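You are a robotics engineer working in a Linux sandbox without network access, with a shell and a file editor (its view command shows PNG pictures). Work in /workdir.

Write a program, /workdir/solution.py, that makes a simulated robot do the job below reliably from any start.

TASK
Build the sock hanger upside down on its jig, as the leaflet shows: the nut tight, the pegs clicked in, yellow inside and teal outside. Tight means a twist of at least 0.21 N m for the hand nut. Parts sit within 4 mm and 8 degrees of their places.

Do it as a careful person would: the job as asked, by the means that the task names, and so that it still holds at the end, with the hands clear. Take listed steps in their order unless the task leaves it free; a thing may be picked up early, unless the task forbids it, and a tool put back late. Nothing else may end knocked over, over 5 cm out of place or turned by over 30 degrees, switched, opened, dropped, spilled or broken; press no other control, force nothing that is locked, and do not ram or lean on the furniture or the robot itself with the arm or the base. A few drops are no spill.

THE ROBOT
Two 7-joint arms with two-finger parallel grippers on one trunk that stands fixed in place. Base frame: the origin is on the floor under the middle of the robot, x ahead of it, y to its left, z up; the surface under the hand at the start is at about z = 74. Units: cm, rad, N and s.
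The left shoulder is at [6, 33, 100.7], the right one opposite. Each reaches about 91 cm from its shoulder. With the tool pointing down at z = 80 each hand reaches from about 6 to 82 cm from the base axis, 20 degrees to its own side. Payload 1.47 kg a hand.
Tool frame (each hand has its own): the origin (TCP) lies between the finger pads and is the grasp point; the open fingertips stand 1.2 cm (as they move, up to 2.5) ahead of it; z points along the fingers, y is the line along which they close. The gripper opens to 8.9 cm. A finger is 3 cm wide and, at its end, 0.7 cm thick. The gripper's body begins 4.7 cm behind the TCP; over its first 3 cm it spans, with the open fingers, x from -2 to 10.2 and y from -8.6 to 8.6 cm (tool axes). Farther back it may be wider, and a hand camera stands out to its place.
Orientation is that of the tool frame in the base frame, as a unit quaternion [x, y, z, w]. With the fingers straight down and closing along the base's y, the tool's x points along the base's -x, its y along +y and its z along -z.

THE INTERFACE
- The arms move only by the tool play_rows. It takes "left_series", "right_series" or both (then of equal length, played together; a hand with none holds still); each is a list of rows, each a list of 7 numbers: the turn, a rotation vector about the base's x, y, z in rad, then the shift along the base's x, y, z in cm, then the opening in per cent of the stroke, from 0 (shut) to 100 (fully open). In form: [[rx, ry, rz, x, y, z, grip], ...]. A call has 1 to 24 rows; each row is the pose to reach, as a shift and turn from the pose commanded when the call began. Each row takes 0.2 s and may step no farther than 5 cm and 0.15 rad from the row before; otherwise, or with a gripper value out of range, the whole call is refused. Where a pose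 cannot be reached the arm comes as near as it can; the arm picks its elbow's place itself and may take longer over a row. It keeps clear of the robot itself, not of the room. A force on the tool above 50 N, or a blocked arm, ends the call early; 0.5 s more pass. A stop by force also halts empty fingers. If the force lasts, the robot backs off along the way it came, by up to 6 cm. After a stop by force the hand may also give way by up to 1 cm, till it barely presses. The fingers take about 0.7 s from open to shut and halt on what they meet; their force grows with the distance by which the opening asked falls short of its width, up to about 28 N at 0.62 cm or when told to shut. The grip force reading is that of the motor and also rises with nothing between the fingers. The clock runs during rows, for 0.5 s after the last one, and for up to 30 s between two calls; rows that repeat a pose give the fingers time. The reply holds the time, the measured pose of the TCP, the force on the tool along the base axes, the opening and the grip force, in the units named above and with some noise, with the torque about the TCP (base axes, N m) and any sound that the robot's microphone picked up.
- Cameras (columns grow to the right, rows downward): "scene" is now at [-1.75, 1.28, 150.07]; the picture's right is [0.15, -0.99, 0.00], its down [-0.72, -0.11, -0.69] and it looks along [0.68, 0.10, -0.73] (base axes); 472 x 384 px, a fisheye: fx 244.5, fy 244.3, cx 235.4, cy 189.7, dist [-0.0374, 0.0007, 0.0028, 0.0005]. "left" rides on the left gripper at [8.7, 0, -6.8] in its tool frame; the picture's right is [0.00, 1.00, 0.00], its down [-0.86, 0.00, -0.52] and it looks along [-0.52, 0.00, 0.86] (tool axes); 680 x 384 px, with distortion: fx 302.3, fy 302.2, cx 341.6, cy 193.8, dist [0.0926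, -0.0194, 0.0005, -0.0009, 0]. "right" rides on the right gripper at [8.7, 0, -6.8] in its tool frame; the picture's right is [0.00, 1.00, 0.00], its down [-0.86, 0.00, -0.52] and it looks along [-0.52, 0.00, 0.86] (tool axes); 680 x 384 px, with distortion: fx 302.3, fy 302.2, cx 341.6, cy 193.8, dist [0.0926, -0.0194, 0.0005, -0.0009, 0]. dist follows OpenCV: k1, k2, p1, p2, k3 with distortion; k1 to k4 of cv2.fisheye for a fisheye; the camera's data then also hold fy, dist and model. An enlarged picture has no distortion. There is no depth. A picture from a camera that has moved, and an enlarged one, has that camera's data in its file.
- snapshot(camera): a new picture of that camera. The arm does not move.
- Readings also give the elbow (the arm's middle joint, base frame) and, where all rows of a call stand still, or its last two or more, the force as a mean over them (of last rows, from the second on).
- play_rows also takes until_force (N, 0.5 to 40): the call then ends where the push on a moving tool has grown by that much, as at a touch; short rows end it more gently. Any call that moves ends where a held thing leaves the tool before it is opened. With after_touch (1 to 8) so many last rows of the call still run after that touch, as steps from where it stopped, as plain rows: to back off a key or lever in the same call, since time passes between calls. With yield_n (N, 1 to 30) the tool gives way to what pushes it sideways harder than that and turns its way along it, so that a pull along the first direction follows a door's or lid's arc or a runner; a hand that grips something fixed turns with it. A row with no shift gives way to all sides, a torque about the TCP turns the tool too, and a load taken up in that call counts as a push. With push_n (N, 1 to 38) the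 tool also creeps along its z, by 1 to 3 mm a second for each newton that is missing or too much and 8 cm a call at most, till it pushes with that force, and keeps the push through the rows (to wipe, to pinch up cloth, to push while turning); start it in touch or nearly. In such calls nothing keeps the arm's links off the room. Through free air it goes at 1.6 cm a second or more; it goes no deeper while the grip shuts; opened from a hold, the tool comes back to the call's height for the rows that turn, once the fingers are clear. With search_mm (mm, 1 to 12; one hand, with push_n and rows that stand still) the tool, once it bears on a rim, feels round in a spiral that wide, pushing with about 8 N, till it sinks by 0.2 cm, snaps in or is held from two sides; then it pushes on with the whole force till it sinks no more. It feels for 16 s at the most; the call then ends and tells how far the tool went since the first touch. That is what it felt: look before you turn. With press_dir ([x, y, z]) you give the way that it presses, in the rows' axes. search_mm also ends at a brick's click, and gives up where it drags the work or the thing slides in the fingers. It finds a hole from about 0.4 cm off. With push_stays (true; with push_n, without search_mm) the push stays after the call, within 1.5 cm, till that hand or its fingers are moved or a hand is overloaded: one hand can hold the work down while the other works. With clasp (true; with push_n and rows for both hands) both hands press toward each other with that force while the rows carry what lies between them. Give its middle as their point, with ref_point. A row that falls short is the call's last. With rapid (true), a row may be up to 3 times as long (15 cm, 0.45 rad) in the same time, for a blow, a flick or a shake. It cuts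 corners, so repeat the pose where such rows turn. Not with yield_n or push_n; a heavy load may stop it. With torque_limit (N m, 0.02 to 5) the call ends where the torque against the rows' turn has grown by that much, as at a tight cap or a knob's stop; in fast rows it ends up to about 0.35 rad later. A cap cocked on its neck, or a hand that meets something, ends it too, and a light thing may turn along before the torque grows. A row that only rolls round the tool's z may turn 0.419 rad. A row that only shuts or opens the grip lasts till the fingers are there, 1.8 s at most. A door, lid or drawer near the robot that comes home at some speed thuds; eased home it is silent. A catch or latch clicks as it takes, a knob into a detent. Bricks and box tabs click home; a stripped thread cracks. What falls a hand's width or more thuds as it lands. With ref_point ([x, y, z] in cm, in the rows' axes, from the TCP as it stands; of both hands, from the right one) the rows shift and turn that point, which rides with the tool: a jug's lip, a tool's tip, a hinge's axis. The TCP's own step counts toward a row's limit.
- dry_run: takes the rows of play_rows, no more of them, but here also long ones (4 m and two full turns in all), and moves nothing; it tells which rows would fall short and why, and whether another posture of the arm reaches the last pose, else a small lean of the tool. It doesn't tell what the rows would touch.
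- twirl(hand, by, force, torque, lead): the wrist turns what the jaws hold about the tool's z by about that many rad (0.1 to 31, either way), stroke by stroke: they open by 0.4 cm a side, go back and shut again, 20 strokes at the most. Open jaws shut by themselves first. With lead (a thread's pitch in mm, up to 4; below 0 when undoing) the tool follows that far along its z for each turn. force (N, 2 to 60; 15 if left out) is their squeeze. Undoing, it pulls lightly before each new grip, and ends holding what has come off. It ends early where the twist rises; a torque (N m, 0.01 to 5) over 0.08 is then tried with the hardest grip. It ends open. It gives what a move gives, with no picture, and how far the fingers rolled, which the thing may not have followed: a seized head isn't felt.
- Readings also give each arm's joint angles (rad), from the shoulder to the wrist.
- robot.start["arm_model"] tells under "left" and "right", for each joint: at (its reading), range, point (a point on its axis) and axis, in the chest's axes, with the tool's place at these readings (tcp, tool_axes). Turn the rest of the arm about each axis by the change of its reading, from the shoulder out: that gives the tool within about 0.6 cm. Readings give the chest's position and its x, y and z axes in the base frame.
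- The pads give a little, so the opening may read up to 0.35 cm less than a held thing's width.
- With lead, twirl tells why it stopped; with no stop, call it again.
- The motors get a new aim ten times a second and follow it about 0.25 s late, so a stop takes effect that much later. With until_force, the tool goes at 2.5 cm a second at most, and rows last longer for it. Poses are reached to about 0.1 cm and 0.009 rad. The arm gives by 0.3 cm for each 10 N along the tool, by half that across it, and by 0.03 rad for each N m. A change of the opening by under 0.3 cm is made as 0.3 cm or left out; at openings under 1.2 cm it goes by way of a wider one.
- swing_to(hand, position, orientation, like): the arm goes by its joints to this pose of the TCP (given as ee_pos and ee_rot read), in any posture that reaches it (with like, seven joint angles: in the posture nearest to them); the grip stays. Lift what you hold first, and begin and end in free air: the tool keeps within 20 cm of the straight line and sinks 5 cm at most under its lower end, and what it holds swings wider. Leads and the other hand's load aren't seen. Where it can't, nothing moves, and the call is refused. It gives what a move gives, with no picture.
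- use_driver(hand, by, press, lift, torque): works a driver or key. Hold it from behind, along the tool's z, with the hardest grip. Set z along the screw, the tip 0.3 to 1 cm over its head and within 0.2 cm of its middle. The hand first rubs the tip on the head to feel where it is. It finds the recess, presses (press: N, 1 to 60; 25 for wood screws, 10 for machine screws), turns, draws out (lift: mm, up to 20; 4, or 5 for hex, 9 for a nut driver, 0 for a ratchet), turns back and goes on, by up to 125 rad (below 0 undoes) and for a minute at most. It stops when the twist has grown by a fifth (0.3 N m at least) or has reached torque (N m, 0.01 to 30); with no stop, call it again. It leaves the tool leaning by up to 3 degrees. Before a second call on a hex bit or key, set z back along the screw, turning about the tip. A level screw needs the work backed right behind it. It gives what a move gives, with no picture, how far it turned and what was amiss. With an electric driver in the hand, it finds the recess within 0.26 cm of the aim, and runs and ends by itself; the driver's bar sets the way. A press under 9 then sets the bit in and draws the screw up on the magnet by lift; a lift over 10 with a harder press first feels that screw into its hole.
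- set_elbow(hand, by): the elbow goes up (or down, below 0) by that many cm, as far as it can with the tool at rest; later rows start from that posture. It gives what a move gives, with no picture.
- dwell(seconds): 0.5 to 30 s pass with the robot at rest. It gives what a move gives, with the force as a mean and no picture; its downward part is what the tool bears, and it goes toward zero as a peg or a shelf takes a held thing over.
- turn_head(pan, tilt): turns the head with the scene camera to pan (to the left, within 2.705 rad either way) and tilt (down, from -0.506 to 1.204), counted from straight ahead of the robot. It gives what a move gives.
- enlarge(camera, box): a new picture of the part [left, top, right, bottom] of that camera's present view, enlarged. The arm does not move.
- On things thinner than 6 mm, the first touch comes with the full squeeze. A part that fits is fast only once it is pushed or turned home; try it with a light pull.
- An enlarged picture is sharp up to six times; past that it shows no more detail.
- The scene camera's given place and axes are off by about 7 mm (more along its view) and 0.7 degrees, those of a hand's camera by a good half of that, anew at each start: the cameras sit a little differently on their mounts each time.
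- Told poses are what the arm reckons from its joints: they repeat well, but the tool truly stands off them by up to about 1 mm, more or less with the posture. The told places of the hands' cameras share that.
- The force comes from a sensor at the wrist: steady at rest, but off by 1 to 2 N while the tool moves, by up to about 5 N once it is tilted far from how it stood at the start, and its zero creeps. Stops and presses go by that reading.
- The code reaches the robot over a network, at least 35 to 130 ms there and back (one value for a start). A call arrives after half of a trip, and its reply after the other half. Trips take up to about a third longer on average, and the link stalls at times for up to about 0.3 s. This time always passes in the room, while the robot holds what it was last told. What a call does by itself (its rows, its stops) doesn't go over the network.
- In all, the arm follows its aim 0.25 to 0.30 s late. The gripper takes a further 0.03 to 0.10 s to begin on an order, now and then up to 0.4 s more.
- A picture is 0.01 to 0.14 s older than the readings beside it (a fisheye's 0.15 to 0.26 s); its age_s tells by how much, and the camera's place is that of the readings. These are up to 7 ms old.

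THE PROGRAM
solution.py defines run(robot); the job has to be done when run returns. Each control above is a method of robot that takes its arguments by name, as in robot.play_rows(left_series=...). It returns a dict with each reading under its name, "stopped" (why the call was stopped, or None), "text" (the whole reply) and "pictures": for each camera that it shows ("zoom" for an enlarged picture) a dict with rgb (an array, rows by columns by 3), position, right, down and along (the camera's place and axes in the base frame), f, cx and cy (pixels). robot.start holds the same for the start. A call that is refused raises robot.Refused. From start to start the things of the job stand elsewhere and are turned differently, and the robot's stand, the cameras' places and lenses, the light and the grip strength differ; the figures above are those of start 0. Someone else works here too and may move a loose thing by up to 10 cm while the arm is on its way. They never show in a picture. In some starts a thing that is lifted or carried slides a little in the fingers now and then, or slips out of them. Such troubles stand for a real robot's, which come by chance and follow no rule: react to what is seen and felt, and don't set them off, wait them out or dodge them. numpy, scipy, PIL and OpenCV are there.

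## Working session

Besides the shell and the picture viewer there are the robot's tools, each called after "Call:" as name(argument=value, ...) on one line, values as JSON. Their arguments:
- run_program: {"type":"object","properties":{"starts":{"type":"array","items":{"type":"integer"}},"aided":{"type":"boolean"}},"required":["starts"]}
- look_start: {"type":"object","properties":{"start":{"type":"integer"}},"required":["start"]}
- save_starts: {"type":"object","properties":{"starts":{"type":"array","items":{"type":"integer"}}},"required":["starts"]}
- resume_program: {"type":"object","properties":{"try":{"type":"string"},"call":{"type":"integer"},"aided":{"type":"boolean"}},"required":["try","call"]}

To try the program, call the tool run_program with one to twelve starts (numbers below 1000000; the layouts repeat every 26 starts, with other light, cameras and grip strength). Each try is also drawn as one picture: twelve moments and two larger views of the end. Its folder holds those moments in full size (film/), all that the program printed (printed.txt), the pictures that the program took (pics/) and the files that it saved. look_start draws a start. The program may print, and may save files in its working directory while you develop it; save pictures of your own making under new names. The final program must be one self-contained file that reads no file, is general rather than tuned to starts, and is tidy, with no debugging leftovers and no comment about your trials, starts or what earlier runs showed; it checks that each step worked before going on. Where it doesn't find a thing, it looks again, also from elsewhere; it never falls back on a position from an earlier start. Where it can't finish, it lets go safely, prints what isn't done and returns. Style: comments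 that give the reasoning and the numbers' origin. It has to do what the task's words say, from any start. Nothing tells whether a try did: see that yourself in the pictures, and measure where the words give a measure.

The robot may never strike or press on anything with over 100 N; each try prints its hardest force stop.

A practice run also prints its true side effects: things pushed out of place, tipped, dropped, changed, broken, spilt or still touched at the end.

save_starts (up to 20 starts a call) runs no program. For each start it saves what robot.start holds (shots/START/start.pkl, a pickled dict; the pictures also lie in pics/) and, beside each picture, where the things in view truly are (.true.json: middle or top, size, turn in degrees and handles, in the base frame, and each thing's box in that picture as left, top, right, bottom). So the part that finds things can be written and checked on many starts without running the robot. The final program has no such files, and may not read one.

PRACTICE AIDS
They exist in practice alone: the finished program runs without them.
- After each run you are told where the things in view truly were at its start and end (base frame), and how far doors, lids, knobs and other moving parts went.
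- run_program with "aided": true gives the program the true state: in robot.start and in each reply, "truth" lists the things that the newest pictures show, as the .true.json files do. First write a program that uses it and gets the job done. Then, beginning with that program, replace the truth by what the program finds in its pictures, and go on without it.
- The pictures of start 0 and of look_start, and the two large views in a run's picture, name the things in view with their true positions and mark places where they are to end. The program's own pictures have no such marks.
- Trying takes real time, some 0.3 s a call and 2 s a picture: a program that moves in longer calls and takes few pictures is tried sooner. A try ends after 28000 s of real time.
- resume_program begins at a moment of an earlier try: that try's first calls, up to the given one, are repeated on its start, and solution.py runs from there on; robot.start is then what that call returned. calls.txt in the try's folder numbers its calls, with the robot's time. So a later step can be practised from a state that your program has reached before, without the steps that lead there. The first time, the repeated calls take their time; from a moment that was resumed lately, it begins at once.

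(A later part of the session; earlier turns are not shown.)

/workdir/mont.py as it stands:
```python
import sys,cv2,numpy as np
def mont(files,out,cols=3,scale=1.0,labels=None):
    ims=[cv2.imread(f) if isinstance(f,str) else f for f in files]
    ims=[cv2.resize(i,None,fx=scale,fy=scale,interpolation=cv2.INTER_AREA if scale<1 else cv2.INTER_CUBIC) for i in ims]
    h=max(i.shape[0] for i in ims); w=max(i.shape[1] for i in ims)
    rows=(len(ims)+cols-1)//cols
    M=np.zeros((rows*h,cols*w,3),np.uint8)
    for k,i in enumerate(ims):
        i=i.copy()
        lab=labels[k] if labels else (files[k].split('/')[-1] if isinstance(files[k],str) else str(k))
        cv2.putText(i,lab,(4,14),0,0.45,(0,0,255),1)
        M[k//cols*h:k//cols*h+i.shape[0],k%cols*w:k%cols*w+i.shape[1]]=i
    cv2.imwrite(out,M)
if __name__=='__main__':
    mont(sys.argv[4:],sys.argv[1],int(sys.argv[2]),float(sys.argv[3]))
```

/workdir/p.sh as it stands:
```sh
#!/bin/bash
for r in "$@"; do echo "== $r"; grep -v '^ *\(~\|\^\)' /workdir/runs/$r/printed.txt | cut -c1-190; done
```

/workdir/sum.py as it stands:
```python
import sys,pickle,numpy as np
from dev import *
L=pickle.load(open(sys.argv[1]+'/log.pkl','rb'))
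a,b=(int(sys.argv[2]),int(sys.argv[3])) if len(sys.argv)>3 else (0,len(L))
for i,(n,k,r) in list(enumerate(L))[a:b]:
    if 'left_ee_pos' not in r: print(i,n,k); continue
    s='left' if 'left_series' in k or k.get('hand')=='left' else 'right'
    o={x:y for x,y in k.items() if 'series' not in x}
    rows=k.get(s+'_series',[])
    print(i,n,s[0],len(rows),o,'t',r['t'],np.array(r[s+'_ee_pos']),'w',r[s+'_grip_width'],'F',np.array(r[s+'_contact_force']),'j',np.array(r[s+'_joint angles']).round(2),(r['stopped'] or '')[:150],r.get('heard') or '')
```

Call:
run_program(starts=[5,6,8,12,15,18,20,23], aided=true)

```text
start 5: the program ran to its end; ended at 178 s after 98 calls; force stops 0; side effects: none; picture: runs/023_start5/film.png
truly, at the start (base frame, cm): hanger arm middle [43.6, 34.6, 74.7], turned -100.0 degrees; hanger arm middle [89.0, 24.5, 74.7], turned 84.0 degrees; hanger arm middle [82.4, -2.6, 74.7], turned 79.0 degrees; hanger arm middle [55.0, 37.6, 74.7], turned 153.0 degrees; hanger arm middle [54.2, 28.7, 74.7], turned -174.0 degrees; hanger arm middle [65.8, 31.8, 74.7], turned 88.0 degrees; locking disc middle [76.7, -21.7, 74.8], turned -45.0 degrees; hand nut middle [69.0, -33.4, 74.7], turned 141.0 degrees; yellow swivel peg middle [48.3, -26.2, 78.3], turned -113.0 degrees; yellow swivel peg middle [46.5, -30.3, 78.3], turned -113.0 degrees; yellow swivel peg middle [44.7, -34.4, 78.3], turned -113.0 degrees; yellow swivel peg middle [52.1, -27.9, 78.3], turned -113.0 degrees; yellow swivel peg middle [50.3, -32.0, 78.3], turned -113.0 degrees; yellow swivel peg middle [48.5, -36.1, 78.3], turned -113.0 degrees; teal swivel peg middle [56.0, -29.5, 78.3], turned -113.0 degrees; teal swivel peg middle [54.2, -33.7, 78.3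], turned -113.0 degrees
truly, at the end (base frame, cm): hanger arm middle [53.4, -5.6, 82.4], turned -149.0 degrees; hanger arm middle [68.7, -5.3, 82.4], turned -29.0 degrees; hanger arm middle [82.4, -2.6, 74.7], turned 79.0 degrees; hanger arm middle [60.9, 7.8, 82.4], turned 90.0 degrees; hanger arm middle [61.1, -9.9, 82.4], turned -89.0 degrees; hanger arm middle [68.6, 3.5, 82.4], turned 31.0 degrees; locking disc middle [76.7, -21.7, 74.8], turned -45.0 degrees; hand nut middle [69.0, -33.4, 74.7], turned 141.0 degrees; yellow swivel peg middle [52.1, -27.9, 78.3], turned -113.0 degrees; teal swivel peg middle [56.0, -29.5, 78.3], turned -113.0 degrees; teal swivel peg middle [54.2, -33.7, 78.3], turned -113.0 degrees; teal swivel peg middle [52.4, -37.8, 78.3], turned -113.0 degrees; teal swivel peg middle [59.8, -31.2, 78.3], turned -113.0 degrees; teal swivel peg middle [58.0, -35.3, 78.3], turned -113.0 degrees; teal swivel peg middle [56.3, -39.5, 78.3], turned -113.0 degrees
jig right [60.97 -1.05 81.65] [0.93 1.  ]
heading 29.5 [ 0.07  0.24 -0.16]
jig left [61.19 -0.91 81.71] [0.67 1.  ]
heading 30.5 [ 0.03  0.48 -0.26]
leaflet [ 0.08 -0.62] [ 89.3 -10.5] 1.9 [0.58 1.   0.67]
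@ 16 bar cpu 2
pick bar left [65.82 31.99 74.7 ] 88.2 lean 0.15 open 2.9 cost 0.2 seat 0 t 39.5
 hold [ 0.07  0.   -0.07] [ 0.001 -0.003  0.001] [0.86 1.   1.   1.  ] True 1.2
 aim [ 0.    0.05 -0.1 ] [0.003 0.001 0.006] hub [61.08 -0.92] 30.5 sag 0.03
 down 0.04 [-0.6 -0.1  0.4] None
 after True [61.21 -0.84] 30.5 sag -0.02 swing [0. 0. 0. 0. 0. 0.]
@ 30 bar cpu 2
pick bar left [54.01 28.75 74.7 ] -174.6 lean 0.15 open 2.9 cost 0.2 seat 4 t 62.6
 hold [ 0.1  -0.01 -0.12] [-0.001 -0.004  0.002] [0.94 1.   0.8  1.  ] True 1.2
 aim [-0.1  -0.22 -0.13] [0.002 0.    0.002] hub [61.06 -0.96] 30.5 sag 0.03
 down 0.03 [0.  0.3 0.5] None
 after True [61.06 -0.98] 30.5 sag 0.02 swing [-0.  0.  0.  0.  0.  0.]
@ 45 bar cpu 3
pick bar left [43.58 34.59 74.7 ] -100.4 lean 0.00 open 2.9 cost 0.0 seat 3 t 85.1
 hold [-0.01 -0.   -0.01] [ 0.    -0.009  0.004] [0.85 1.   0.75 1.  ] True 1.2
 aim [-0.13 -0.03 -0.  ] [ 0.004 -0.006  0.011] hub [60.95 -0.96] 30.8 sag 0.02
 down 0.08 [0.1 0.2 0.4] None
 after True [60.93 -1.04] 31.0 sag -0.03 swing [ 0.   0.   0.   0.1 -0.1  0. ]
@ 60 bar cpu 4
pick bar left [54.87 37.74 74.7 ] 153.1 lean 0.00 open 2.9 cost 0.0 seat 1 t 107.8
 hold [ 0.09 -0.   -0.06] [-0.    -0.003  0.001] [0.82 1.   0.8  1.  ] True 1.2
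 aim [0.17 0.16 0.  ] [-0.006 -0.    -0.009] hub [61.08 -0.92] 30.6 sag 0.06
 down 0.06 [-0.1 -0.3  1.1] None
 after True [61.07 -0.88] 30.4 sag 0.03 swing [ 0.  -0.   0.   0.1 -0.1  0. ]
@ 74 bar cpu 4
pick bar left [89.  24.6 74.7] 83.6 lean 0.75 open 6.7 cost 6.7 seat 5 t 131.8
 hold [0.02 0.01 0.34] [-0.011 -0.011  0.01 ] [1. 1. 1. 1.] True 1.2
 aim [-0.28  0.19  0.22] [-0.004 -0.009  0.014] hub [61.   -0.88] 30.6 sag 0.00
 down 0.15 [-1.1 -0.1  0.3] None
 after True [61.   -0.86] 30.6 sag 0.03 swing [-0.   0.   0.   0.1 -0.   0.1]
@ 90 bar cpu 5
Trouble: no bar can be reached
@ 96 bar cpu 7
Trouble: no bar can be reached
@ 96 bar cpu 9
Trouble: no bar can be reached
@ 96 bar cpu 10
Trouble: no bar can be reached
@ 96 bar cpu 11
Trouble: no bar can be reached
Not finished: no bar can be reached. Still to be fitted: 1 x bar, 1 x disc, 1 x nut, 6 x yellow peg, 6 x teal peg

start 6: the program ran to its end; ended at 15 s after 8 calls; force stops 0; side effects: none; picture: runs/023_start6/film.png
truly, at the start (base frame, cm): hanger arm middle [52.0, 13.6, 74.7], turned 177.0 degrees; hanger arm middle [47.6, 36.5, 74.7], turned -11.0 degrees; hanger arm middle [46.2, 23.7, 74.7], turned 70.0 degrees; hanger arm middle [36.9, 11.4, 74.7], turned -51.0 degrees; hanger arm middle [57.7, 22.8, 74.7], turned 107.0 degrees; hanger arm middle [66.1, 6.7, 74.7], turned 86.0 degrees; locking disc middle [64.0, -34.0, 74.8], turned 144.0 degrees; hand nut middle [66.0, -44.5, 74.7], turned -151.0 degrees; yellow swivel peg middle [33.8, -31.8, 78.3], turned -92.0 degrees; yellow swivel peg middle [33.7, -36.3, 78.3], turned -92.0 degrees; yellow swivel peg middle [33.5, -40.8, 78.3], turned -92.0 degrees; yellow swivel peg middle [38.0, -32.0, 78.3], turned -92.0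 degrees; yellow swivel peg middle [37.9, -36.5, 78.3], turned -92.0 degrees; yellow swivel peg middle [37.7, -41.0, 78.3], turned -92.0 degrees; teal swivel peg middle [42.2, -32.1, 78.3], turned -92.0 degrees; teal swivel peg middle [42.1, -36.6, 78.3], turned -92.0 degrees
truly, at the end (base frame, cm): hanger arm middle [52.0, 13.6, 74.7], turned 177.0 degrees; hanger arm middle [47.6, 36.5, 74.7], turned -11.0 degrees; hanger arm middle [46.2, 23.7, 74.7], turned 70.0 degrees; hanger arm middle [36.9, 11.4, 74.7], turned -51.0 degrees; hanger arm middle [57.7, 22.8, 74.7], turned 107.0 degrees; hanger arm middle [66.1, 6.7, 74.7], turned 86.0 degrees; locking disc middle [64.0, -34.0, 74.8], turned 144.0 degrees; hand nut middle [66.0, -44.5, 74.7], turned -151.0 degrees; yellow swivel peg middle [33.8, -31.8, 78.3], turned -92.0 degrees; yellow swivel peg middle [33.7, -36.3, 78.3], turned -92.0 degrees; yellow swivel peg middle [33.5, -40.8, 78.3], turned -92.0 degrees; yellow swivel peg middle [38.0, -32.0, 78.3], turned -92.0 degrees; yellow swivel peg middle [37.9, -36.5, 78.3], turned -92.0 degrees; yellow swivel peg middle [37.7, -41.0, 78.3], turned -92.0 degrees; teal swivel peg middle [42.2, -32.1, 78.3], turned -92.0 degrees; teal swivel peg middle [42.1, -36.6, 78.3], turned -92.0 degrees
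Not finished: a pose is out of reach. Still to be fitted: 6 x bar, 1 x disc, 1 x nut, 6 x yellow peg, 6 x teal peg

start 8: the program ran to its end; ended at 148 s after 76 calls; force stops 0; side effects: none; picture: runs/023_start8/film.png
truly, at the start (base frame, cm): hanger arm middle [61.2, 14.6, 74.7], turned -109.0 degrees; hanger arm middle [74.7, 18.2, 74.7], turned 101.0 degrees; hanger arm middle [45.6, 14.5, 74.7], turned -83.0 degrees; hanger arm middle [81.3, 22.9, 74.7], turned 79.0 degrees; hanger arm middle [53.3, 34.3, 74.7], turned 109.0 degrees; hanger arm middle [69.0, 18.7, 74.7], turned 88.0 degrees; locking disc middle [82.0, -42.4, 74.8], turned -1.0 degrees; hand nut middle [61.2, -23.1, 74.7], turned 97.0 degrees; yellow swivel peg middle [54.1, -29.8, 78.3], turned -117.0 degrees; yellow swivel peg middle [52.1, -33.8, 78.3], turned -117.0 degrees; yellow swivel peg middle [50.0, -37.8, 78.3], turned -117.0 degrees; yellow swivel peg middle [57.9, -31.7, 78.3], turned -117.0 degrees; yellow swivel peg middle [55.8, -35.7, 78.3], turned -117.0 degrees; yellow swivel peg middle [53.7, -39.7, 78.3], turned -117.0 degrees; teal swivel peg middle [61.6, -33.6, 78.3], turned -117.0 degrees; teal swivel peg middle [59.5, -37.6, 78.3], turned -117.0 degrees
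truly, at the end (base frame, cm): hanger arm middle [68.6, -10.6, 82.4], turned -30.0 degrees; hanger arm middle [53.6, -1.4, 82.4], turned 146.0 degrees; hanger arm middle [45.6, 14.5, 74.7], turned -83.0 degrees; hanger arm middle [81.3, 22.9, 74.7], turned 79.0 degrees; hanger arm middle [68.7, -1.8, 82.4], turned 30.0 degrees; hanger arm middle [61.1, 2.8, 82.4], turned 89.0 degrees; locking disc middle [82.0, -42.4, 74.8], turned -1.0 degrees; yellow swivel peg middle [52.1, -33.8, 78.3], turned -117.0 degrees; yellow swivel peg middle [50.0, -37.8, 78.3], turned -117.0 degrees; yellow swivel peg middle [53.7, -39.7, 78.3], turned -117.0 degrees; hanger hub middle [61.0, -6.1, 80.7], turned -91.0 degrees; leaflet middle [93.3, -10.7, 87.3], turned -106.0 degrees
 [0.9  1.   0.83 1.  ] True 1.2
 aim [-0.14 -0.02 -0.03] [-0.002  0.008 -0.004] hub [60.87 -6.08] 29.1 sag -0.05
 down -0.05 [-0.4  0.5  1.8] None
 after True [60.91 -6.11] 29.0 sag -0.12 swing [-0.1  0.   0.   0.   0.   0.1]
@ 45 bar cpu 3
pick bar left [68.92 18.76 74.7 ] 88.2 lean 0.00 open 2.9 cost 0.0 seat 1 t 88.1
 hold [ 0.07  0.01 -0.08] [ 0.001 -0.007 -0.001] [0.88 1.   0.82] True 1.2
 aim [-0.11  0.05 -0.03] [-0.006 -0.003 -0.003] hub [60.87 -6.11] 28.9 sag -0.07
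 down 0.05 [-0.4  0.2  0.4] None
 after True [60.92 -6.11] 28.8 sag -0.08 swing [ 0.  -0.1  0.   0.   0.   0.1]
@ 59 bar cpu 4
pick bar left [74.64 18.22 74.7 ] 100.9 lean 0.30 open 2.9 cost 0.4 seat 2 t 107.7
 hold [-0.06  0.   -0.02] [-0.001 -0.005 -0.   ] [0.9 1.  1. ] True 1.2
 aim [0.01 0.   0.04] [-0.003 -0.007  0.002] hub [60.91 -6.11] 28.8 sag -0.12
 down 1.05 [-0.3  0.   0.1] None
 search 0.04 [0.02, 0.16, -0.05] 
 after True [60.96 -6.09] 29.0 sag -0.06 swing [-0.1  0.1 -2.2  0.   0.   0.3]
@ 74 bar cpu 4
 line 1823, in run
    try: _run(robot)
         ~~~~^^^^^^^
  File "solution.py", line 1791, in run
    Job(robot).build()
    ~~~~~~~~~~~~~~~~^^
  File "solution.py", line 1780, in build
    self.fit_all(kind)
    ~~~~~~~~~~~~^^^^^^
  File "solution.py", line 1767, in fit_all
    self.place(*self.pick(kind))
                ~~~~~~~~~^^^^^^
  File "solution.py", line 1817, in _tr
    print('@',_dump(self),kind.name,'cpu %.0f'%_tm.process_time()); return _transfer(self,kind)
                                                                           ~~~~~~~~~^^^^^^^^^^^
  File "solution.py", line 1449, in pick
    bench.scan(hand.look())
    ~~~~~~~~~~^^^^^^^^^^^^^
  File "solution.py", line 1040, in scan
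    for part in spot_bars(seen, level) if kind is BAR else spot_round(seen, kind, level):
                ~~~~~~~~~^^^^^^^^^^^^^
  File "solution.py", line 899, in spot_bars
    for point, angle in ridges(view, level)[:16]:
                        ~~~~~~^^^^^^^^^^^^^
  File "solution.py", line 850, in ridges
    white, shown = view.plan(whiteness(view), points)
                   ~~~~~~~~~^^^^^^^^^^^^^^^^^^^^^^^^^
  File "solution.py", line 234, in plan
    shown = self.inside(pixels) & (cv2.remap(self.hidden, pixels, None, cv2.INTER_LINEAR) == 0)
                                   ~~~~~~~~~^^^^^^^^^^^^^^^^^^^^^^^^^^^^^^^^^^^^^^^^^^^^^
cv2.error: OpenCV(4.12.0) /io/opencv/modules/imgproc/src/imgwarp.cpp:1703: error: (-215:Assertion failed) !_map1.empty() in function 'remap'

start 12: the program ran to its end; ended at 977 s after 650 calls; force stops 0; side effects: none; picture: runs/023_start12/film.png
truly, at the start (base frame, cm): hanger arm middle [42.4, 40.9, 74.7], turned -126.0 degrees; hanger arm middle [27.0, 40.0, 74.7], turned 93.0 degrees; hanger arm middle [47.5, 16.3, 74.7], turned 6.0 degrees; hanger arm middle [32.2, 16.7, 74.7], turned -87.0 degrees; hanger arm middle [47.5, 26.7, 74.7], turned 90.0 degrees; hanger arm middle [59.3, 27.6, 74.7], turned 154.0 degrees; locking disc middle [45.5, -48.6, 74.8], turned -4.0 degrees; hand nut middle [59.9, -30.3, 74.7], turned -178.0 degrees; yellow swivel peg middle [35.8, -18.2, 78.3], turned -98.0 degrees; yellow swivel peg middle [35.2, -22.6, 78.3], turned -98.0 degrees; yellow swivel peg middle [34.6, -27.1, 78.3], turned -98.0 degrees; yellow swivel peg middle [39.9, -18.7, 78.3], turned -98.0 degrees; yellow swivel peg middle [39.3, -23.2, 78.3], turned -98.0 degrees; yellow swivel peg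 middle [38.8, -27.6, 78.3], turned -98.0 degrees; teal swivel peg middle [44.1, -19.3, 78.3], turned -98.0 degrees; teal swivel peg middle [43.5, -23.7, 78.3], turned -98.0 degrees
truly, at the end (base frame, cm): hanger arm middle [38.5, -5.9, 82.4], turned -146.0 degrees; hanger arm middle [53.4, 3.6, 82.4], turned 33.0 degrees; hanger arm middle [53.8, -5.2, 82.4], turned -28.0 degrees; hanger arm middle [46.4, -9.9, 82.4], turned -86.0 degrees; hanger arm middle [45.4, 7.7, 82.4], turned 95.0 degrees; hanger arm middle [38.0, 2.9, 82.4], turned 155.0 degrees; locking disc middle [46.0, -1.1, 83.9], turned 58.0 degrees; hand nut middle [45.9, -1.1, 85.4], turned -148.0 degrees; yellow swivel peg middle [38.8, -5.7, 85.9], turned -146.0 degrees; yellow swivel peg middle [38.3, 2.7, 85.9], turned -29.0 degrees; yellow swivel peg middle [53.1, 3.4, 85.9], turned -148.0 degrees; yellow swivel peg middle [46.4, -9.6, 85.9], turned -84.0 degrees; yellow swivel peg middle [53.5, -5.1, 85.9], turned -26.0 degrees; yellow swivel peg middle [45.4, 7.4, 85.9], turned -87.0 degrees; teal swivel peg middle [45.0, 13.3, 85.9], turned -85.0 degrees; teal swivel peg middle [32.9, 5.3, 85.9], turned -27.0 degrees
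1 -0.  ] [1.   0.83]
 aim [-0.03  0.23  0.14] [ 0.006 -0.005  0.017] hub [45.98 -1.02] 31.8 sag 0.00
 down 0.55 [-0.2 -0.7  0.7] None
  push 0.34 [-1.2 -1.3  6.9] [0.07 0.  ]  
  push 0.21 [-2.5 -1.3 11.9] [0.06 0.04]  
  push -0.20 [-0.3 -1.2 10. ] [ 0.03 -0.03] snap 
  push -0.20 [2.3 0.1 4.7] [-0.01 -0.07]  
 after True [45.88 -1.02] 31.6 sag 0.10 swing [-1.8  0.4  1.2  0.1 -0.1 -1.6]
@ 589 teal peg cpu 49
pick teal peg right [ 42.86 -28.18  78.35] -97.6 lean 0.00 open 2.9 cost 0.0 seat 3 t 883.7
 hold [0.01 0.   0.09] [-0.004 -0.018  0.001] [0.97] True 1.19
 hold2 [0.01 0.01 0.01] [-0.001 -0.003  0.001] [1.]
 socket [ 0.07  0.   -0.  ] [1. 1.]
 aim [ 0.01  0.24 -0.04] [ 0.004  0.001 -0.004] hub [46.02 -0.83] 31.3 sag 0.05
 down 0.78 [ 0.2 -0.7  0.5] None
  push 0.61 [-3.7 -3.5 10.9] [0.07 0.02]  
  push 0.46 [-3.8 -4.7 16.2] [0.04 0.03]  
  push 0.44 [-2.8 -2.5 17.2] [ 0.02 -0.02]  
  push -0.02 [-0.4 -0.6 15.7] [-0.   -0.05] snap 
  push -0.00 [4.2 2.5 2.3] [-0.17 -0.17]  
 after True [45.95 -0.87] 31.4 sag 0.01 swing [-1.8  0.4  1.2  0.3 -0.3 -1.5]
@ 608 teal peg cpu 49
pick teal peg right [ 43.54 -23.74  78.35] -97.3 lean 0.00 open 2.9 cost 0.0 seat 2 t 913.3
 hold [-0.06 -0.01 -0.01] [ 0.005 -0.019 -0.002] [1.] True 1.19
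 hold2 [-0.11 -0.01  0.01] [ 0.004 -0.006 -0.001] [1.]
 socket [-0.12  0.    0.  ] [1. 1.]
 aim [ 0.01 -0.09 -0.06] [-0.007 -0.006 -0.002] hub [46.07 -0.96] 31.2 sag -0.06
 down 0.84 [ 0.3 -0.8  0.5] None
  push 0.58 [-1.7 -1.7  8.8] [0.06 0.1 ]  
  push 0.43 [-1.5 -2.8 15.8] [0.03 0.09]  
  push 0.42 [-1.7 -0.6 16.8] [0.02 0.05]  
  push 0.32 [-1.4 -1.  23. ] [0.02 0.06]  
  push -0.09 [-0.   0.9 22.8] [0.04 0.08] snap 
  push -0.09 [0.8 1.4 5. ] [-0.29 -0.42]  
 after True [46.08 -0.95] 33.6 sag -0.10 swing [-1.7  0.4  1.4  0.2 -0.2 -1.5]
@ 629 teal peg cpu 50
pick teal peg right [ 44.13 -19.2   78.35] -98.0 lean 0.15 open 2.9 cost 0.2 seat 1 t 944.0
 hold [ 0.05 -0.01 -0.05] [-0.002 -0.017 -0.   ] [1.] True 1.19
 hold2 [-0.01 -0.01  0.  ] [-0.002 -0.003  0.   ] [1.]
 socket [ 0. -0. -0.] [1. 1.]
 aim [-0.11 -0.18  0.08] [-0.008 -0.004  0.008] hub [46.12 -1.06] 33.9 sag -0.05
 down 0.55 [ 0.1 -0.5  0.4] None
  push 0.46 [-1.3 -2.4  7.8] [0.04 0.07]  
  push 0.31 [-1.5 -3.2 12.1] [0.05 0.06]  
  push 0.22 [-1.  -2.7 15.1] [0.07 0.03]  
  push -0.07 [ 1.9  1.5 11.9] [-0.01 -0.04] snap 
  push -0.10 [1.7 3.6 5.4] [-0.03 -0.09]  
 after True [46.1  -1.02] 34.7 sag -0.12 swing [-1.2 -0.3  1.9  0.7  0.3 -1. ]
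The sock hanger is built.

start 15: the program ran to its end; ended at 136 s after 76 calls; force stops 0; side effects: none; picture: runs/023_start15/film.png
truly, at the start (base frame, cm): hanger arm middle [61.1, 28.3, 74.7], turned -27.0 degrees; hanger arm middle [63.3, -15.5, 74.7], turned -87.0 degrees; hanger arm middle [61.7, 17.4, 74.7], turned 5.0 degrees; hanger arm middle [45.2, 21.0, 74.7], turned 69.0 degrees; hanger arm middle [53.4, 5.9, 74.7], turned 159.0 degrees; hanger arm middle [35.0, 18.6, 74.7], turned -70.0 degrees; locking disc middle [61.1, -37.0, 74.8], turned 103.0 degrees; hand nut middle [70.8, -48.3, 74.7], turned 91.0 degrees; yellow swivel peg middle [35.4, -35.3, 78.3], turned -71.0 degrees; yellow swivel peg middle [36.8, -39.6, 78.3], turned -71.0 degrees; yellow swivel peg middle [38.3, -43.8, 78.3], turned -71.0 degrees; yellow swivel peg middle [39.3, -33.9, 78.3], turned -71.0 degrees; yellow swivel peg middle [40.8, -38.2, 78.3], turned -71.0 degrees; yellow swivel peg middle [42.3, -42.4, 78.3], turned -71.0 degrees; teal swivel peg middle [43.3, -32.6, 78.3], turned -71.0 degrees; teal swivel peg middle [44.8, -36.8, 78.3], turned -71.0 degrees
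truly, at the end (base frame, cm): hanger arm middle [38.4, -15.5, 82.4], turned -150.0 degrees; hanger arm middle [63.3, -15.5, 74.7], turned -87.0 degrees; hanger arm middle [53.6, -15.5, 82.4], turned -30.0 degrees; hanger arm middle [53.7, -6.6, 82.4], turned 30.0 degrees; hanger arm middle [53.4, 5.9, 74.7], turned 159.0 degrees; hanger arm middle [45.9, -19.9, 82.4], turned -90.0 degrees; locking disc middle [61.1, -37.0, 74.8], turned 103.0 degrees; hand nut middle [70.8, -48.3, 74.7], turned 91.0 degrees; yellow swivel peg middle [35.4, -35.3, 78.3], turned -71.0 degrees; yellow swivel peg middle [36.8, -39.6, 78.3], turned -71.0 degrees; yellow swivel peg middle [38.3, -43.8, 78.3], turned -71.0 degrees; yellow swivel peg middle [39.3, -33.9, 78.3], turned -71.0 degrees; yellow swivel peg middle [40.8, -38.2, 78.3], turned -71.0 degrees; yellow swivel peg middle [42.3, -42.4, 78.3], turned -71.0 degrees; teal swivel peg middle [43.3, -32.6, 78.3], turned -71.0 degrees; teal swivel peg middle [44.8, -36.8, 78.3], turned -71.0 degrees
   -0.005  0.002] [1.   1.   0.78 1.  ] True 1.22
 aim [ 0.06  0.14 -0.02] [0.002 0.    0.003] hub [ 45.95 -10.93] 29.9 sag -0.03
 down 0.02 [ 0.  -0.2  0.6] None
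 after True [ 45.96 -10.99] 29.8 sag -0.05 swing [-0.  0.  0.  0.  0.  0.]
@ 43 bar cpu 3
pick bar left [61.7  17.42 74.7 ] 5.5 lean 0.00 open 2.9 cost 0.0 seat 5 t 80.6
 hold [ 0.02 -0.   -0.03] [-0.    -0.002 -0.003] [0.92 1.   0.79 1.  ] True 1.22
 aim [-0.03  0.   -0.02] [-0.002  0.001 -0.   ] hub [ 45.94 -10.97] 29.9 sag -0.03
 down 0.05 [0.2 0.4 2.3] None
 after True [ 45.95 -10.97] 29.9 sag -0.02 swing [ 0.2  0.   0.   0.  -0.1  0. ]
@ 57 bar cpu 4
pick bar left [61.14 28.33 74.7 ] -27.0 lean 0.00 open 2.9 cost 0.0 seat 3 t 102.0
 hold [-0.   -0.    0.01] [-0.     0.003 -0.001] [0.83 1.   1.   1.  ] True 1.22
 aim [ 0.04  0.02 -0.06] [-0.     0.003  0.008] hub [ 46.02 -10.92] 30.2 sag -0.03
 down 0.02 [-0.1  0.1  0.7] None
 after True [ 45.98 -10.97] 30.2 sag -0.06 swing [-0.4  0.   0.   0.3 -0.2  0.2]
@ 73 bar cpu 4
 line 1823, in run
    try: _run(robot)
         ~~~~^^^^^^^
  File "solution.py", line 1791, in run
    Job(robot).build()
    ~~~~~~~~~~~~~~~~^^
  File "solution.py", line 1780, in build
    self.fit_all(kind)
    ~~~~~~~~~~~~^^^^^^
  File "solution.py", line 1767, in fit_all
    self.place(*self.pick(kind))
                ~~~~~~~~~^^^^^^
  File "solution.py", line 1817, in _tr
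    print('@',_dump(self),kind.name,'cpu %.0f'%_tm.process_time()); return _transfer(self,kind)
                                                                           ~~~~~~~~~^^^^^^^^^^^
  File "solution.py", line 1449, in pick
    bench.scan(hand.look())
    ~~~~~~~~~~^^^^^^^^^^^^^
  File "solution.py", line 1040, in scan
    for part in spot_bars(seen, level) if kind is BAR else spot_round(seen, kind, level):
                ~~~~~~~~~^^^^^^^^^^^^^
  File "solution.py", line 899, in spot_bars
    for point, angle in ridges(view, level)[:16]:
                        ~~~~~~^^^^^^^^^^^^^
  File "solution.py", line 850, in ridges
    white, shown = view.plan(whiteness(view), points)
                   ~~~~~~~~~^^^^^^^^^^^^^^^^^^^^^^^^^
  File "solution.py", line 234, in plan
    shown = self.inside(pixels) & (cv2.remap(self.hidden, pixels, None, cv2.INTER_LINEAR) == 0)
                                   ~~~~~~~~~^^^^^^^^^^^^^^^^^^^^^^^^^^^^^^^^^^^^^^^^^^^^^
cv2.error: OpenCV(4.12.0) /io/opencv/modules/imgproc/src/imgwarp.cpp:1703: error: (-215:Assertion failed) !_map1.empty() in function 'remap'

start 18: the program ran to its end; ended at 816 s after 445 calls; force stops 0; side effects: none; picture: runs/023_start18/film.png
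truly, at the start (base frame, cm): hanger arm middle [65.3, 22.2, 74.7], turned 3.0 degrees; hanger arm middle [49.0, 22.5, 74.7], turned -51.0 degrees; hanger arm middle [51.8, 42.1, 74.7], turned -95.0 degrees; hanger arm middle [82.5, 37.1, 74.7], turned 55.0 degrees; hanger arm middle [70.3, 37.7, 74.7], turned -135.0 degrees; hanger arm middle [77.8, 23.1, 74.7], turned -112.0 degrees; locking disc middle [76.0, -23.9, 74.8], turned 29.0 degrees; hand nut middle [59.7, -35.7, 74.7], turned 162.0 degrees; yellow swivel peg middle [53.3, -15.9, 78.3], turned -114.0 degrees; yellow swivel peg middle [51.5, -20.0, 78.3], turned -114.0 degrees; yellow swivel peg middle [49.7, -24.1, 78.3], turned -114.0 degrees; yellow swivel peg middle [57.1, -17.6, 78.3], turned -114.0 degrees; yellow swivel peg middle [55.3, -21.7, 78.3], turned -114.0 degrees; yellow swivel peg middle [53.5, -25.9, 78.3], turned -114.0 degrees; teal swivel peg middle [61.0, -19.3, 78.3], turned -114.0 degrees; teal swivel peg middle [59.2, -23.4, 78.3], turned -114.0 degrees
truly, at the end (base frame, cm): hanger arm middle [52.1, 2.5, 82.4], turned -167.0 degrees; hanger arm middle [49.0, 22.5, 74.7], turned -51.0 degrees; hanger arm middle [51.8, 42.1, 74.7], turned -95.0 degrees; hanger arm middle [64.5, 12.3, 82.4], turned 72.0 degrees; hanger arm middle [55.7, 10.8, 82.4], turned 131.0 degrees; locking disc middle [61.1, 4.1, 83.9], turned 94.0 degrees; hand nut middle [61.0, 4.1, 85.4], turned 175.0 degrees; yellow swivel peg middle [64.4, 12.0, 85.9], turned -111.0 degrees
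-1.5 12.6] [0.06 0.08]  
  push 0.76 [ 0.2  0.7 15. ] [0.06 0.05]  
  push 0.76 [ 0.8  0.6 16.9] [0.05 0.07]  
  push 0.76 [1.9 1.7 9. ] [-0.12 -0.13]  
  push 0.76 [1.1 1.1 7.3] [-0.07 -0.08]  
  push 0.76 [-0.2 -1.   6.1] [-0.08 -0.11]  
  push 0.78 [-0.6 -1.1  4. ] [-0.02 -0.05]  
 search 0.27 [-0.8  -0.15  7.42] [0.06, 0.12, -0.28] 
  push 0.27 [-1.7  2.1 11.8] [0.12 0.1 ]  
  push 0.26 [-1.6  1.9 15.5] [0.09 0.08]  
  push 0.23 [-2.1  0.9 16.9] [0.08 0.1 ]  
  push -0.13 [-0.6  1.2 17.4] [0.07 0.05] snap 
  push -0.14 [3.1 2.5 9.4] [ 0.02 -0.03]  
  push -0.14 [3.4 1.4 6.6] [ 0.01 -0.05]  
  push -0.14 [ 2.9 -0.2  5.1] [ 0.03 -0.06]  
 after False [60.99  3.84] -69.4 sag 0.03 swing [ 0.   0.1  0.2 -0.  -0.1 -0.2]
Trouble: the yellow peg did not stay on
@ 405 yellow peg cpu 15
pick yellow peg right [ 55.34 -21.82  78.35] -114.5 lean 0.45 open 2.9 cost 0.7 seat 1 t 743.0
 hold [-0.13 -0.01  0.05] [ 0.005 -0.015  0.002] [0.99] True 1.21
 hold2 [-0.13 -0.01  0.01] [ 0.003 -0.005  0.   ] [0.99]
 socket [0.08 0.24 0.  ] [0.62 0.42]
 aim [-0.12  1.16  0.39] [0.002 0.004 0.063] hub [60.74  4.19] -66.2 sag -0.15
 hold [-0.02 -0.    0.05] [ 0.002 -0.007  0.006] [0.94] True 1.21
 hold2 [ 0.   -0.    0.02] [ 0.001 -0.004  0.004] [0.94]
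 socket [-0.08 -0.15 -0.  ] [0.17 0.38]
 aim [ 0.25  0.15 -0.5 ] [-0.001  0.003  0.073] hub [61.02  3.84] -62.2 sag -0.02
 down 2.59 [-1.2 -0.6  0.9] None
  push 2.58 [ 0.8  2.6 -5.8] [0.04 0.03]  
  push 2.56 [0.5 1.5 0.9] [0.05 0.06]  
  push 2.50 [-0.  -0.1  8.3] [0.21 0.06]  
  push 2.49 [ 0.7 -0.2 13. ] [0.16 0.1 ]  
  push 2.47 [ 1.2 -0.3 14.8] [0.11 0.09]  
  push 2.50 [ 1.  -0.2 17.8] [0.05 0.16]  
  push 2.49 [ 0.5  1.7 10.1] [-0.18  0.11]  
  push 2.50 [0.1 1.6 7.2] [0.06 0.1 ]  
  push 2.51 [0.5 1.8 5.2] [0.04 0.09]  
 search 2.49 [-1.35 -0.82  7.96] [-0.21, 0.1, -0.03] 
  push 2.43 [ 0.2  1.3 -0.3] [0.07 0.06]  
  push 2.41 [ 0.7 -0.2  6.6] [0.06 0.07]  
  push 2.40 [ 0.5 -1.  11.7] [-0.01  0.14]  
  push 2.38 [ 0.9 -1.3 14.5] [0.03 0.1 ]  
  push 2.37 [ 1.3 -1.1 16.1] [-0.02  0.12]  
  push 2.37 [ 1.2 -0.8 17.4] [-0.01  0.19]  
  push 2.39 [ 0.5  1.3 10.8] [-0.28  0.16]  
  push 2.39 [0.1 1.5 7.8] [-0.04  0.07]  
  push 2.40 [0.5 1.6 4.8] [-0.09  0.03]  
  push 2.42 [0.2 1.8 2.9] [0.01 0.15]  
  push 2.42 [0.5 2.  1.8] [-0.1   0.18]  
Trouble: a peg sticks in its socket without a click
Not finished: a peg sticks in its socket without a click. Still to be fitted: 0 x bar, 0 x disc, 0 x nut, 5 x yellow peg, 6 x teal peg

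start 20: the program ran to its end; ended at 157 s after 62 calls; force stops 0; side effects: none; picture: runs/023_start20/film.png
truly, at the start (base frame, cm): hanger arm middle [46.6, 25.5, 74.7], turned 66.0 degrees; hanger arm middle [52.8, 35.3, 74.7], turned 89.0 degrees; hanger arm middle [65.8, 23.7, 74.7], turned 98.0 degrees; hanger arm middle [58.8, 28.2, 74.7], turned 97.0 degrees; hanger arm middle [77.4, 31.0, 74.7], turned 165.0 degrees; hanger arm middle [75.4, 18.1, 74.7], turned 126.0 degrees; locking disc middle [49.3, -38.8, 74.8], turned 55.0 degrees; hand nut middle [86.6, -19.3, 74.7], turned -9.0 degrees; yellow swivel peg middle [51.6, -10.0, 78.3], turned -109.0 degrees; yellow swivel peg middle [50.1, -14.2, 78.3], turned -109.0 degrees; yellow swivel peg middle [48.6, -18.5, 78.3], turned -109.0 degrees; yellow swivel peg middle [55.5, -11.3, 78.3], turned -109.0 degrees; yellow swivel peg middle [54.1, -15.6, 78.3], turned -109.0 degrees; yellow swivel peg middle [52.6, -19.8, 78.3], turned -109.0 degrees; teal swivel peg middle [59.5, -12.7, 78.3], turned -109.0 degrees; teal swivel peg middle [58.0, -17.0, 78.3], turned -109.0 degrees
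truly, at the end (base frame, cm): hanger arm middle [46.6, 25.5, 74.7], turned 66.0 degrees; hanger arm middle [52.8, 35.3, 74.7], turned 89.0 degrees; hanger arm middle [65.8, 23.7, 74.7], turned 98.0 degrees; hanger arm middle [58.8, 28.2, 74.7], turned 97.0 degrees; hanger arm middle [77.4, 31.0, 74.7], turned 165.0 degrees; hanger arm middle [75.4, 18.1, 74.7], turned 126.0 degrees; locking disc middle [49.3, -38.8, 74.8], turned 55.0 degrees
jig right [60.94  4.09 81.7 ] [0.9  0.82]
heading 29.5 [0.05 0.39 0.23]
jig left [61.01  4.01 81.69] [0.89 1.  ]
heading 30.5 [0.06 0.13 0.95]
leaflet [0.05 0.49] [88.1 16. ] -3.5 [0.96 0.37 1.  ]
Not finished: the rack of pegs is nowhere to be seen. Still to be fitted: 6 x bar, 1 x disc, 1 x nut, 6 x yellow peg, 6 x teal peg

start 23: the program ran to its end; ended at 616 s after 364 calls; force stops 0; side effects: sd peg yellow is still touched; picture: runs/023_start23/film.png
truly, at the start (base frame, cm): hanger arm middle [48.2, 59.0, 74.7], turned -19.0 degrees; hanger arm middle [40.2, 45.8, 74.7], turned 95.0 degrees; hanger arm middle [31.7, 50.8, 74.7], turned 111.0 degrees; hanger arm middle [44.7, 46.1, 74.7], turned 96.0 degrees; hanger arm middle [49.4, 45.3, 74.7], turned -80.0 degrees; hanger arm middle [65.1, 32.9, 74.7], turned -127.0 degrees; locking disc middle [71.2, -12.7, 74.8], turned 174.0 degrees; hand nut middle [31.5, 8.7, 74.7], turned -161.0 degrees; yellow swivel peg middle [42.8, 3.0, 78.3], turned -114.0 degrees; yellow swivel peg middle [41.0, -1.1, 78.3], turned -114.0 degrees; yellow swivel peg middle [39.1, -5.2, 78.3], turned -114.0 degrees; yellow swivel peg middle [46.6, 1.2, 78.3], turned -114.0 degrees; yellow swivel peg middle [44.8, -2.9, 78.3], turned -114.0 degrees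; yellow swivel peg middle [42.9, -7.0, 78.3], turned -114.0 degrees; teal swivel peg middle [50.5, -0.5, 78.3], turned -114.0 degrees; teal swivel peg middle [48.6, -4.6, 78.3], turned -114.0 degrees
truly, at the end (base frame, cm): hanger arm middle [46.1, 10.1, 82.4], turned -88.0 degrees; hanger arm middle [38.1, 23.1, 82.4], turned 153.0 degrees; hanger arm middle [45.6, 27.8, 82.4], turned 93.0 degrees; hanger arm middle [38.4, 14.3, 82.4], turned -147.0 degrees; locking disc middle [46.0, 19.0, 83.9], turned -156.0 degrees; hand nut middle [45.9, 19.0, 85.4], turned -166.0 degrees; yellow swivel peg middle [42.4, 3.0, 81.4], turned -114.0 degrees; yellow swivel peg middle [38.4, 23.0, 85.9], turned -29.0 degrees; yellow swivel peg middle [38.7, 14.5, 85.9], turned -149.0 degrees; yellow swivel peg middle [45.6, 27.4, 85.9], turned -89.0 degrees; teal swivel peg middle [50.5, -0.5, 78.3], turned -114.0 degrees; teal swivel peg middle [48.6, -4.6, 78.3], turned -114.0 degrees; teal swivel peg middle [46.8, -8.7, 78.3], turned -114.0 degrees; teal swivel peg middle [54.3, -2.2, 78.3], turned -114.0 degrees; teal swivel peg middle [52.4, -6.3, 78.3], turned -114.0 degrees; teal swivel peg middle [50.6, -10.4, 78.3], turned -114.0 degrees
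 [ 0.5  0.4 18.1] [0.01 0.07]  
  push 0.00 [ 0.3  1.3 18.8] [-0.07 -0.04] snap 
  push -0.01 [2.9 4.5 7. ] [-0.09 -0.1 ]  
  push -0.01 [2.6 3.7 4.6] [-0.1  -0.09]  
 after True [45.91 18.94] 28.9 sag -0.05 swing [-0.4  0.5  0.3  0.3 -0.3 -1.5]
@ 298 yellow peg cpu 17
pick yellow peg right [39.07 -5.3  78.35] -114.5 lean 0.00 open 2.9 cost 0.0 seat 2 t 501.2
 hold [-0.08 -0.    0.07] [ 0.003 -0.009  0.   ] [0.94] True 1.19
 hold2 [-0.04 -0.    0.01] [ 0.    -0.004  0.   ] [0.97]
 socket [-0.02  0.03 -0.  ] [1. 1.]
 aim [-0.11 -0.    0.12] [0.    0.002 0.008] hub [45.9  18.99] 29.3 sag 0.03
 down 0.69 [-0.8 -0.7 -0.4] None
  push 0.59 [-1.6 -1.7  7.8] [0.03 0.06]  
  push 0.44 [-1.5 -2.3 11.6] [0.   0.04]  
  push 0.42 [-1.5 -2.  14.6] [-0.02  0.01]  
  push 0.39 [-0.7 -0.9 16.7] [-0.02  0.01]  
  push 0.31 [-1.  -0.  20.6] [-0.02  0.06]  
  push -0.11 [-0.  2. 21.] [-0.01  0.04] snap 
  push -0.10 [1.2 4.2 9.4] [-0.12 -0.2 ]  
  push -0.10 [0.  2.2 7.1] [-0.1  -0.16]  
  push -0.10 [-0.2  0.3  5. ] [-0.11 -0.19]  
 after True [45.91 18.97] 30.7 sag 0.04 swing [-0.4  0.4  0.9  0.4 -0.7 -2.1]
@ 321 yellow peg cpu 18
pick yellow peg right [46.54  1.22 78.35] -114.2 lean 0.00 open 2.9 cost 0.6 seat 3 t 535.1
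 hold [-0.02 -0.01  0.09] [ 0.006 -0.014  0.001] [0.98] True 1.19
 hold2 [-0.01 -0.01  0.01] [ 0.005 -0.003  0.   ] [1.]
 socket [0.03 0.02 0.  ] [1. 1.]
 aim [-0.04  0.07 -0.18] [-0.001 -0.002  0.001] hub [45.86 19.06] 30.7 sag -0.08
 down 0.81 [-0.9 -0.4 -0.2] None
  push 0.70 [-0.5 -2.4  8.1] [ 0.02 -0.01]  
  push 0.55 [-1.6 -4.3 13.9] [0.   0.02]  
  push 0.54 [-0.8 -4.  16.2] [0.05 0.  ]  
  push 0.53 [-0.4 -1.9 16.6] [0.   0.01]  
  push 0.48 [-0.1 -0.5 21.6] [0.04 0.02]  
  push 0.41 [-0.3 -1.  26.5] [0. 0.]  
  push 0.00 [ 1.3  1.6 25.9] [ 0.02 -0.02] snap 
  push 0.01 [4.9 8.  9.7] [-0.08 -0.29]  
  push 0.02 [3.4 5.8 6.5] [-0.07 -0.25]  
  push 0.02 [0.7 1.  7.8] [-0.06 -0.2 ]  
  push 0.02 [-0.9 -1.2  4.7] [-0.03 -0.16]  
 after True [45.91 19.09] 31.9 sag -0.04 swing [-0.3  0.5  1.1  0.3 -0.6 -2. ]
@ 346 yellow peg cpu 19
pick yellow peg left [42.82  2.99 78.35] -114.6 lean 0.15 open 3.3 cost 4.1 seat 5 t 592.4
Trouble: no free way
 hold [-0.19  0.   -0.09] [-0.002 -0.092 -0.001] [0.68] True 1.22
 aim [-0.09  0.51 -1.72] [-0.089  0.041  0.002] hub [45.91 19.09] 31.9 sag 0.01
 hold [ 0.01 -0.01  0.05] [ 0.005 -0.062  0.003] [0.95] True 1.19
Not finished: no free way. Still to be fitted: 0 x bar, 0 x disc, 0 x nut, 1 x yellow peg, 6 x teal peg
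```

```bash
cd /workdir && python3 sum.py runs/023_start6 && ./p.sh 023_start20 023_start6 && cat dev.py
```

```text
0 start r 0 {} t 0.0 [ 43.14 -31.5  106.18] w 8.88 F [0. 0. 0.] j [-1.11 -0.64  0.85  2.1   0.47  1.51  2.73]  
1 play_rows r 20 {} t 4.2 [ 26.11 -59.4  105.05] w 8.88 F [ 0.6  0.  -0.1] j [-3.06 -1.7   0.61  2.1   1.09  2.45  3.06]  
2 set_elbow r 0 {'hand': 'right', 'by': 20} t 5.1 [ 26.13 -59.38 105.06] w 8.88 F [0.6 0.  0.1] j [-3.06 -1.7   0.61  2.1   1.09  2.44  3.06]  
3 play_rows r 3 {} t 5.9 [ 25.83 -59.38 105.1 ] w 8.88 F [0.8 0.  0.3] j [-3.06 -1.7   0.61  2.1   1.08  2.44  3.06]  
4 play_rows r 3 {} t 6.7 [ 25.63 -59.39 105.08] w 8.88 F [ 0.5 -0.2  0.1] j [-3.06 -1.7   0.61  2.11  1.08  2.44  3.06]  
5 set_elbow r 0 {'hand': 'right', 'by': 20} t 7.8 [ 25.64 -59.39 105.08] w 8.88 F [ 0.5 -0.3  0.1] j [-3.06 -1.7   0.61  2.11  1.08  2.44  3.06]  
6 play_rows r 3 {} t 8.6 [ 25.44 -59.39 105.08] w 8.88 F [ 0.7 -0.1  0.1] j [-3.06 -1.7   0.61  2.11  1.07  2.44  3.05]  
7 play_rows l 20 {} t 13.2 [ 23.82  60.77 104.94] w 8.88 F [ 0.  -0.1 -0.5] j [-0.25 -0.62 -0.56  2.26 -0.32  1.44 -1.62]  
8 set_elbow l 0 {'hand': 'left', 'by': 20} t 14.5 [ 23.89  60.74 104.97] w 8.88 F [ 0.2 -0.1 -0.5] j [-0.68 -0.52 -0.25  2.27 -0.12  1.39 -1.81]  
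== 023_start20
jig right [60.94  4.09 81.7 ] [0.9  0.82]
heading 29.5 [0.05 0.39 0.23]
jig left [61.01  4.01 81.69] [0.89 1.  ]
heading 30.5 [0.06 0.13 0.95]
leaflet [0.05 0.49] [88.1 16. ] -3.5 [0.96 0.37 1.  ]
Not finished: the rack of pegs is nowhere to be seen. Still to be fitted: 6 x bar, 1 x disc, 1 x nut, 6 x yellow peg, 6 x teal peg
== 023_start6
Not finished: a pose is out of reach. Still to be fitted: 6 x bar, 1 x disc, 1 x nut, 6 x yellow peg, 6 x teal peg
import pickle, numpy as np, cv2
from lib import *
from mont import mont
def pose_of(r,side):
    p=shift(*r[side+'_ee_pos']); p[:3,:3]=Rotation.from_quat(r[side+'_ee_rot']).as_matrix(); return p
def views_of(path,mounts=None):
    """list of (call index, side, kind, View)"""
    L=pickle.load(open(path,'rb')); out=[]; last=L[0][2]
    for i,(n,k,r) in enumerate(L):
        if isinstance(r,dict) and 'left_ee_pos' in r: last=r
        if n in('snapshot','enlarge'):
            side=k['camera']; key=side if n=='snapshot' else 'zoom'
            if side=='scene': out.append((i,side,key,View(r['pictures'][key]))); continue
            out.append((i,side,key,View(r['pictures'][key],pose_of(last,side),(mounts or {}).get(side,CAMERA_MOUNT),last[side+'_grip_width'])))
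    return L,out
def bgr(v): return np.ascontiguousarray(np.clip(v.rgb,0,255).astype(np.uint8)[...,::-1])
def dots(im,px,col=(0,0,255),s=1,r=1):
    for p in np.reshape(px,(-1,2)):
        if abs(p).max()<5000: cv2.circle(im,(int(round((p[0]+.5)*s*16-8)),int(round((p[1]+.5)*s*16-8))),int(r*16),col,-1,cv2.LINE_AA,4)
    return im
def show_edges(v,edges,pose,s=1,span=None):
    im=cv2.resize(bgr(v),None,fx=s,fy=s,interpolation=cv2.INTER_CUBIC)
    for e in edges:
        dots(im,v.project(carry(pose,e.points)),(0,0,255),s,0.8)
        if span: dots(im,e.find(v,pose,span)[1],(0,255,0),s,0.6)
    return im
np.set_printoptions(precision=3,suppress=True,linewidth=170)
def calibrated_views(run):
    L=pickle.load(open(run+'/log.pkl','rb')); mounts={}
    class R:
        def __init__(s,r): s.start=r
        def snapshot(s,camera): return s.start
    S=run.rstrip('/').split('start')[-1]
    import os
    r=pickle.load(open(f'shots/{S}/start.pkl','rb')) if os.path.exists(f'shots/{S}') else L[0][2]
    for s in ('left','right'):
        h=Hand(R(r),s); h.calibrate(); mounts[s]=h.mount
    L,V=views_of(run+'/log.pkl',mounts)
    return L,{i:v for i,s,k,v in V}
def crop(im,px,m=30):
    lo=np.maximum(px.min(0)-m,0).astype(int); hi=(px.max(0)+m).astype(int); return im[lo[1]:hi[1],lo[0]:hi[0]]
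def hcat(ims):
    H=max(i.shape[0] for i in ims); return np.hstack([np.pad(i,((0,H-i.shape[0]),(0,4),(0,0))) for i in ims])
def vcat(ims):
    W=max(i.shape[1] for i in ims); return np.vstack([np.pad(i,((0,4),(0,W-i.shape[1]),(0,0))) for i in ims])
```

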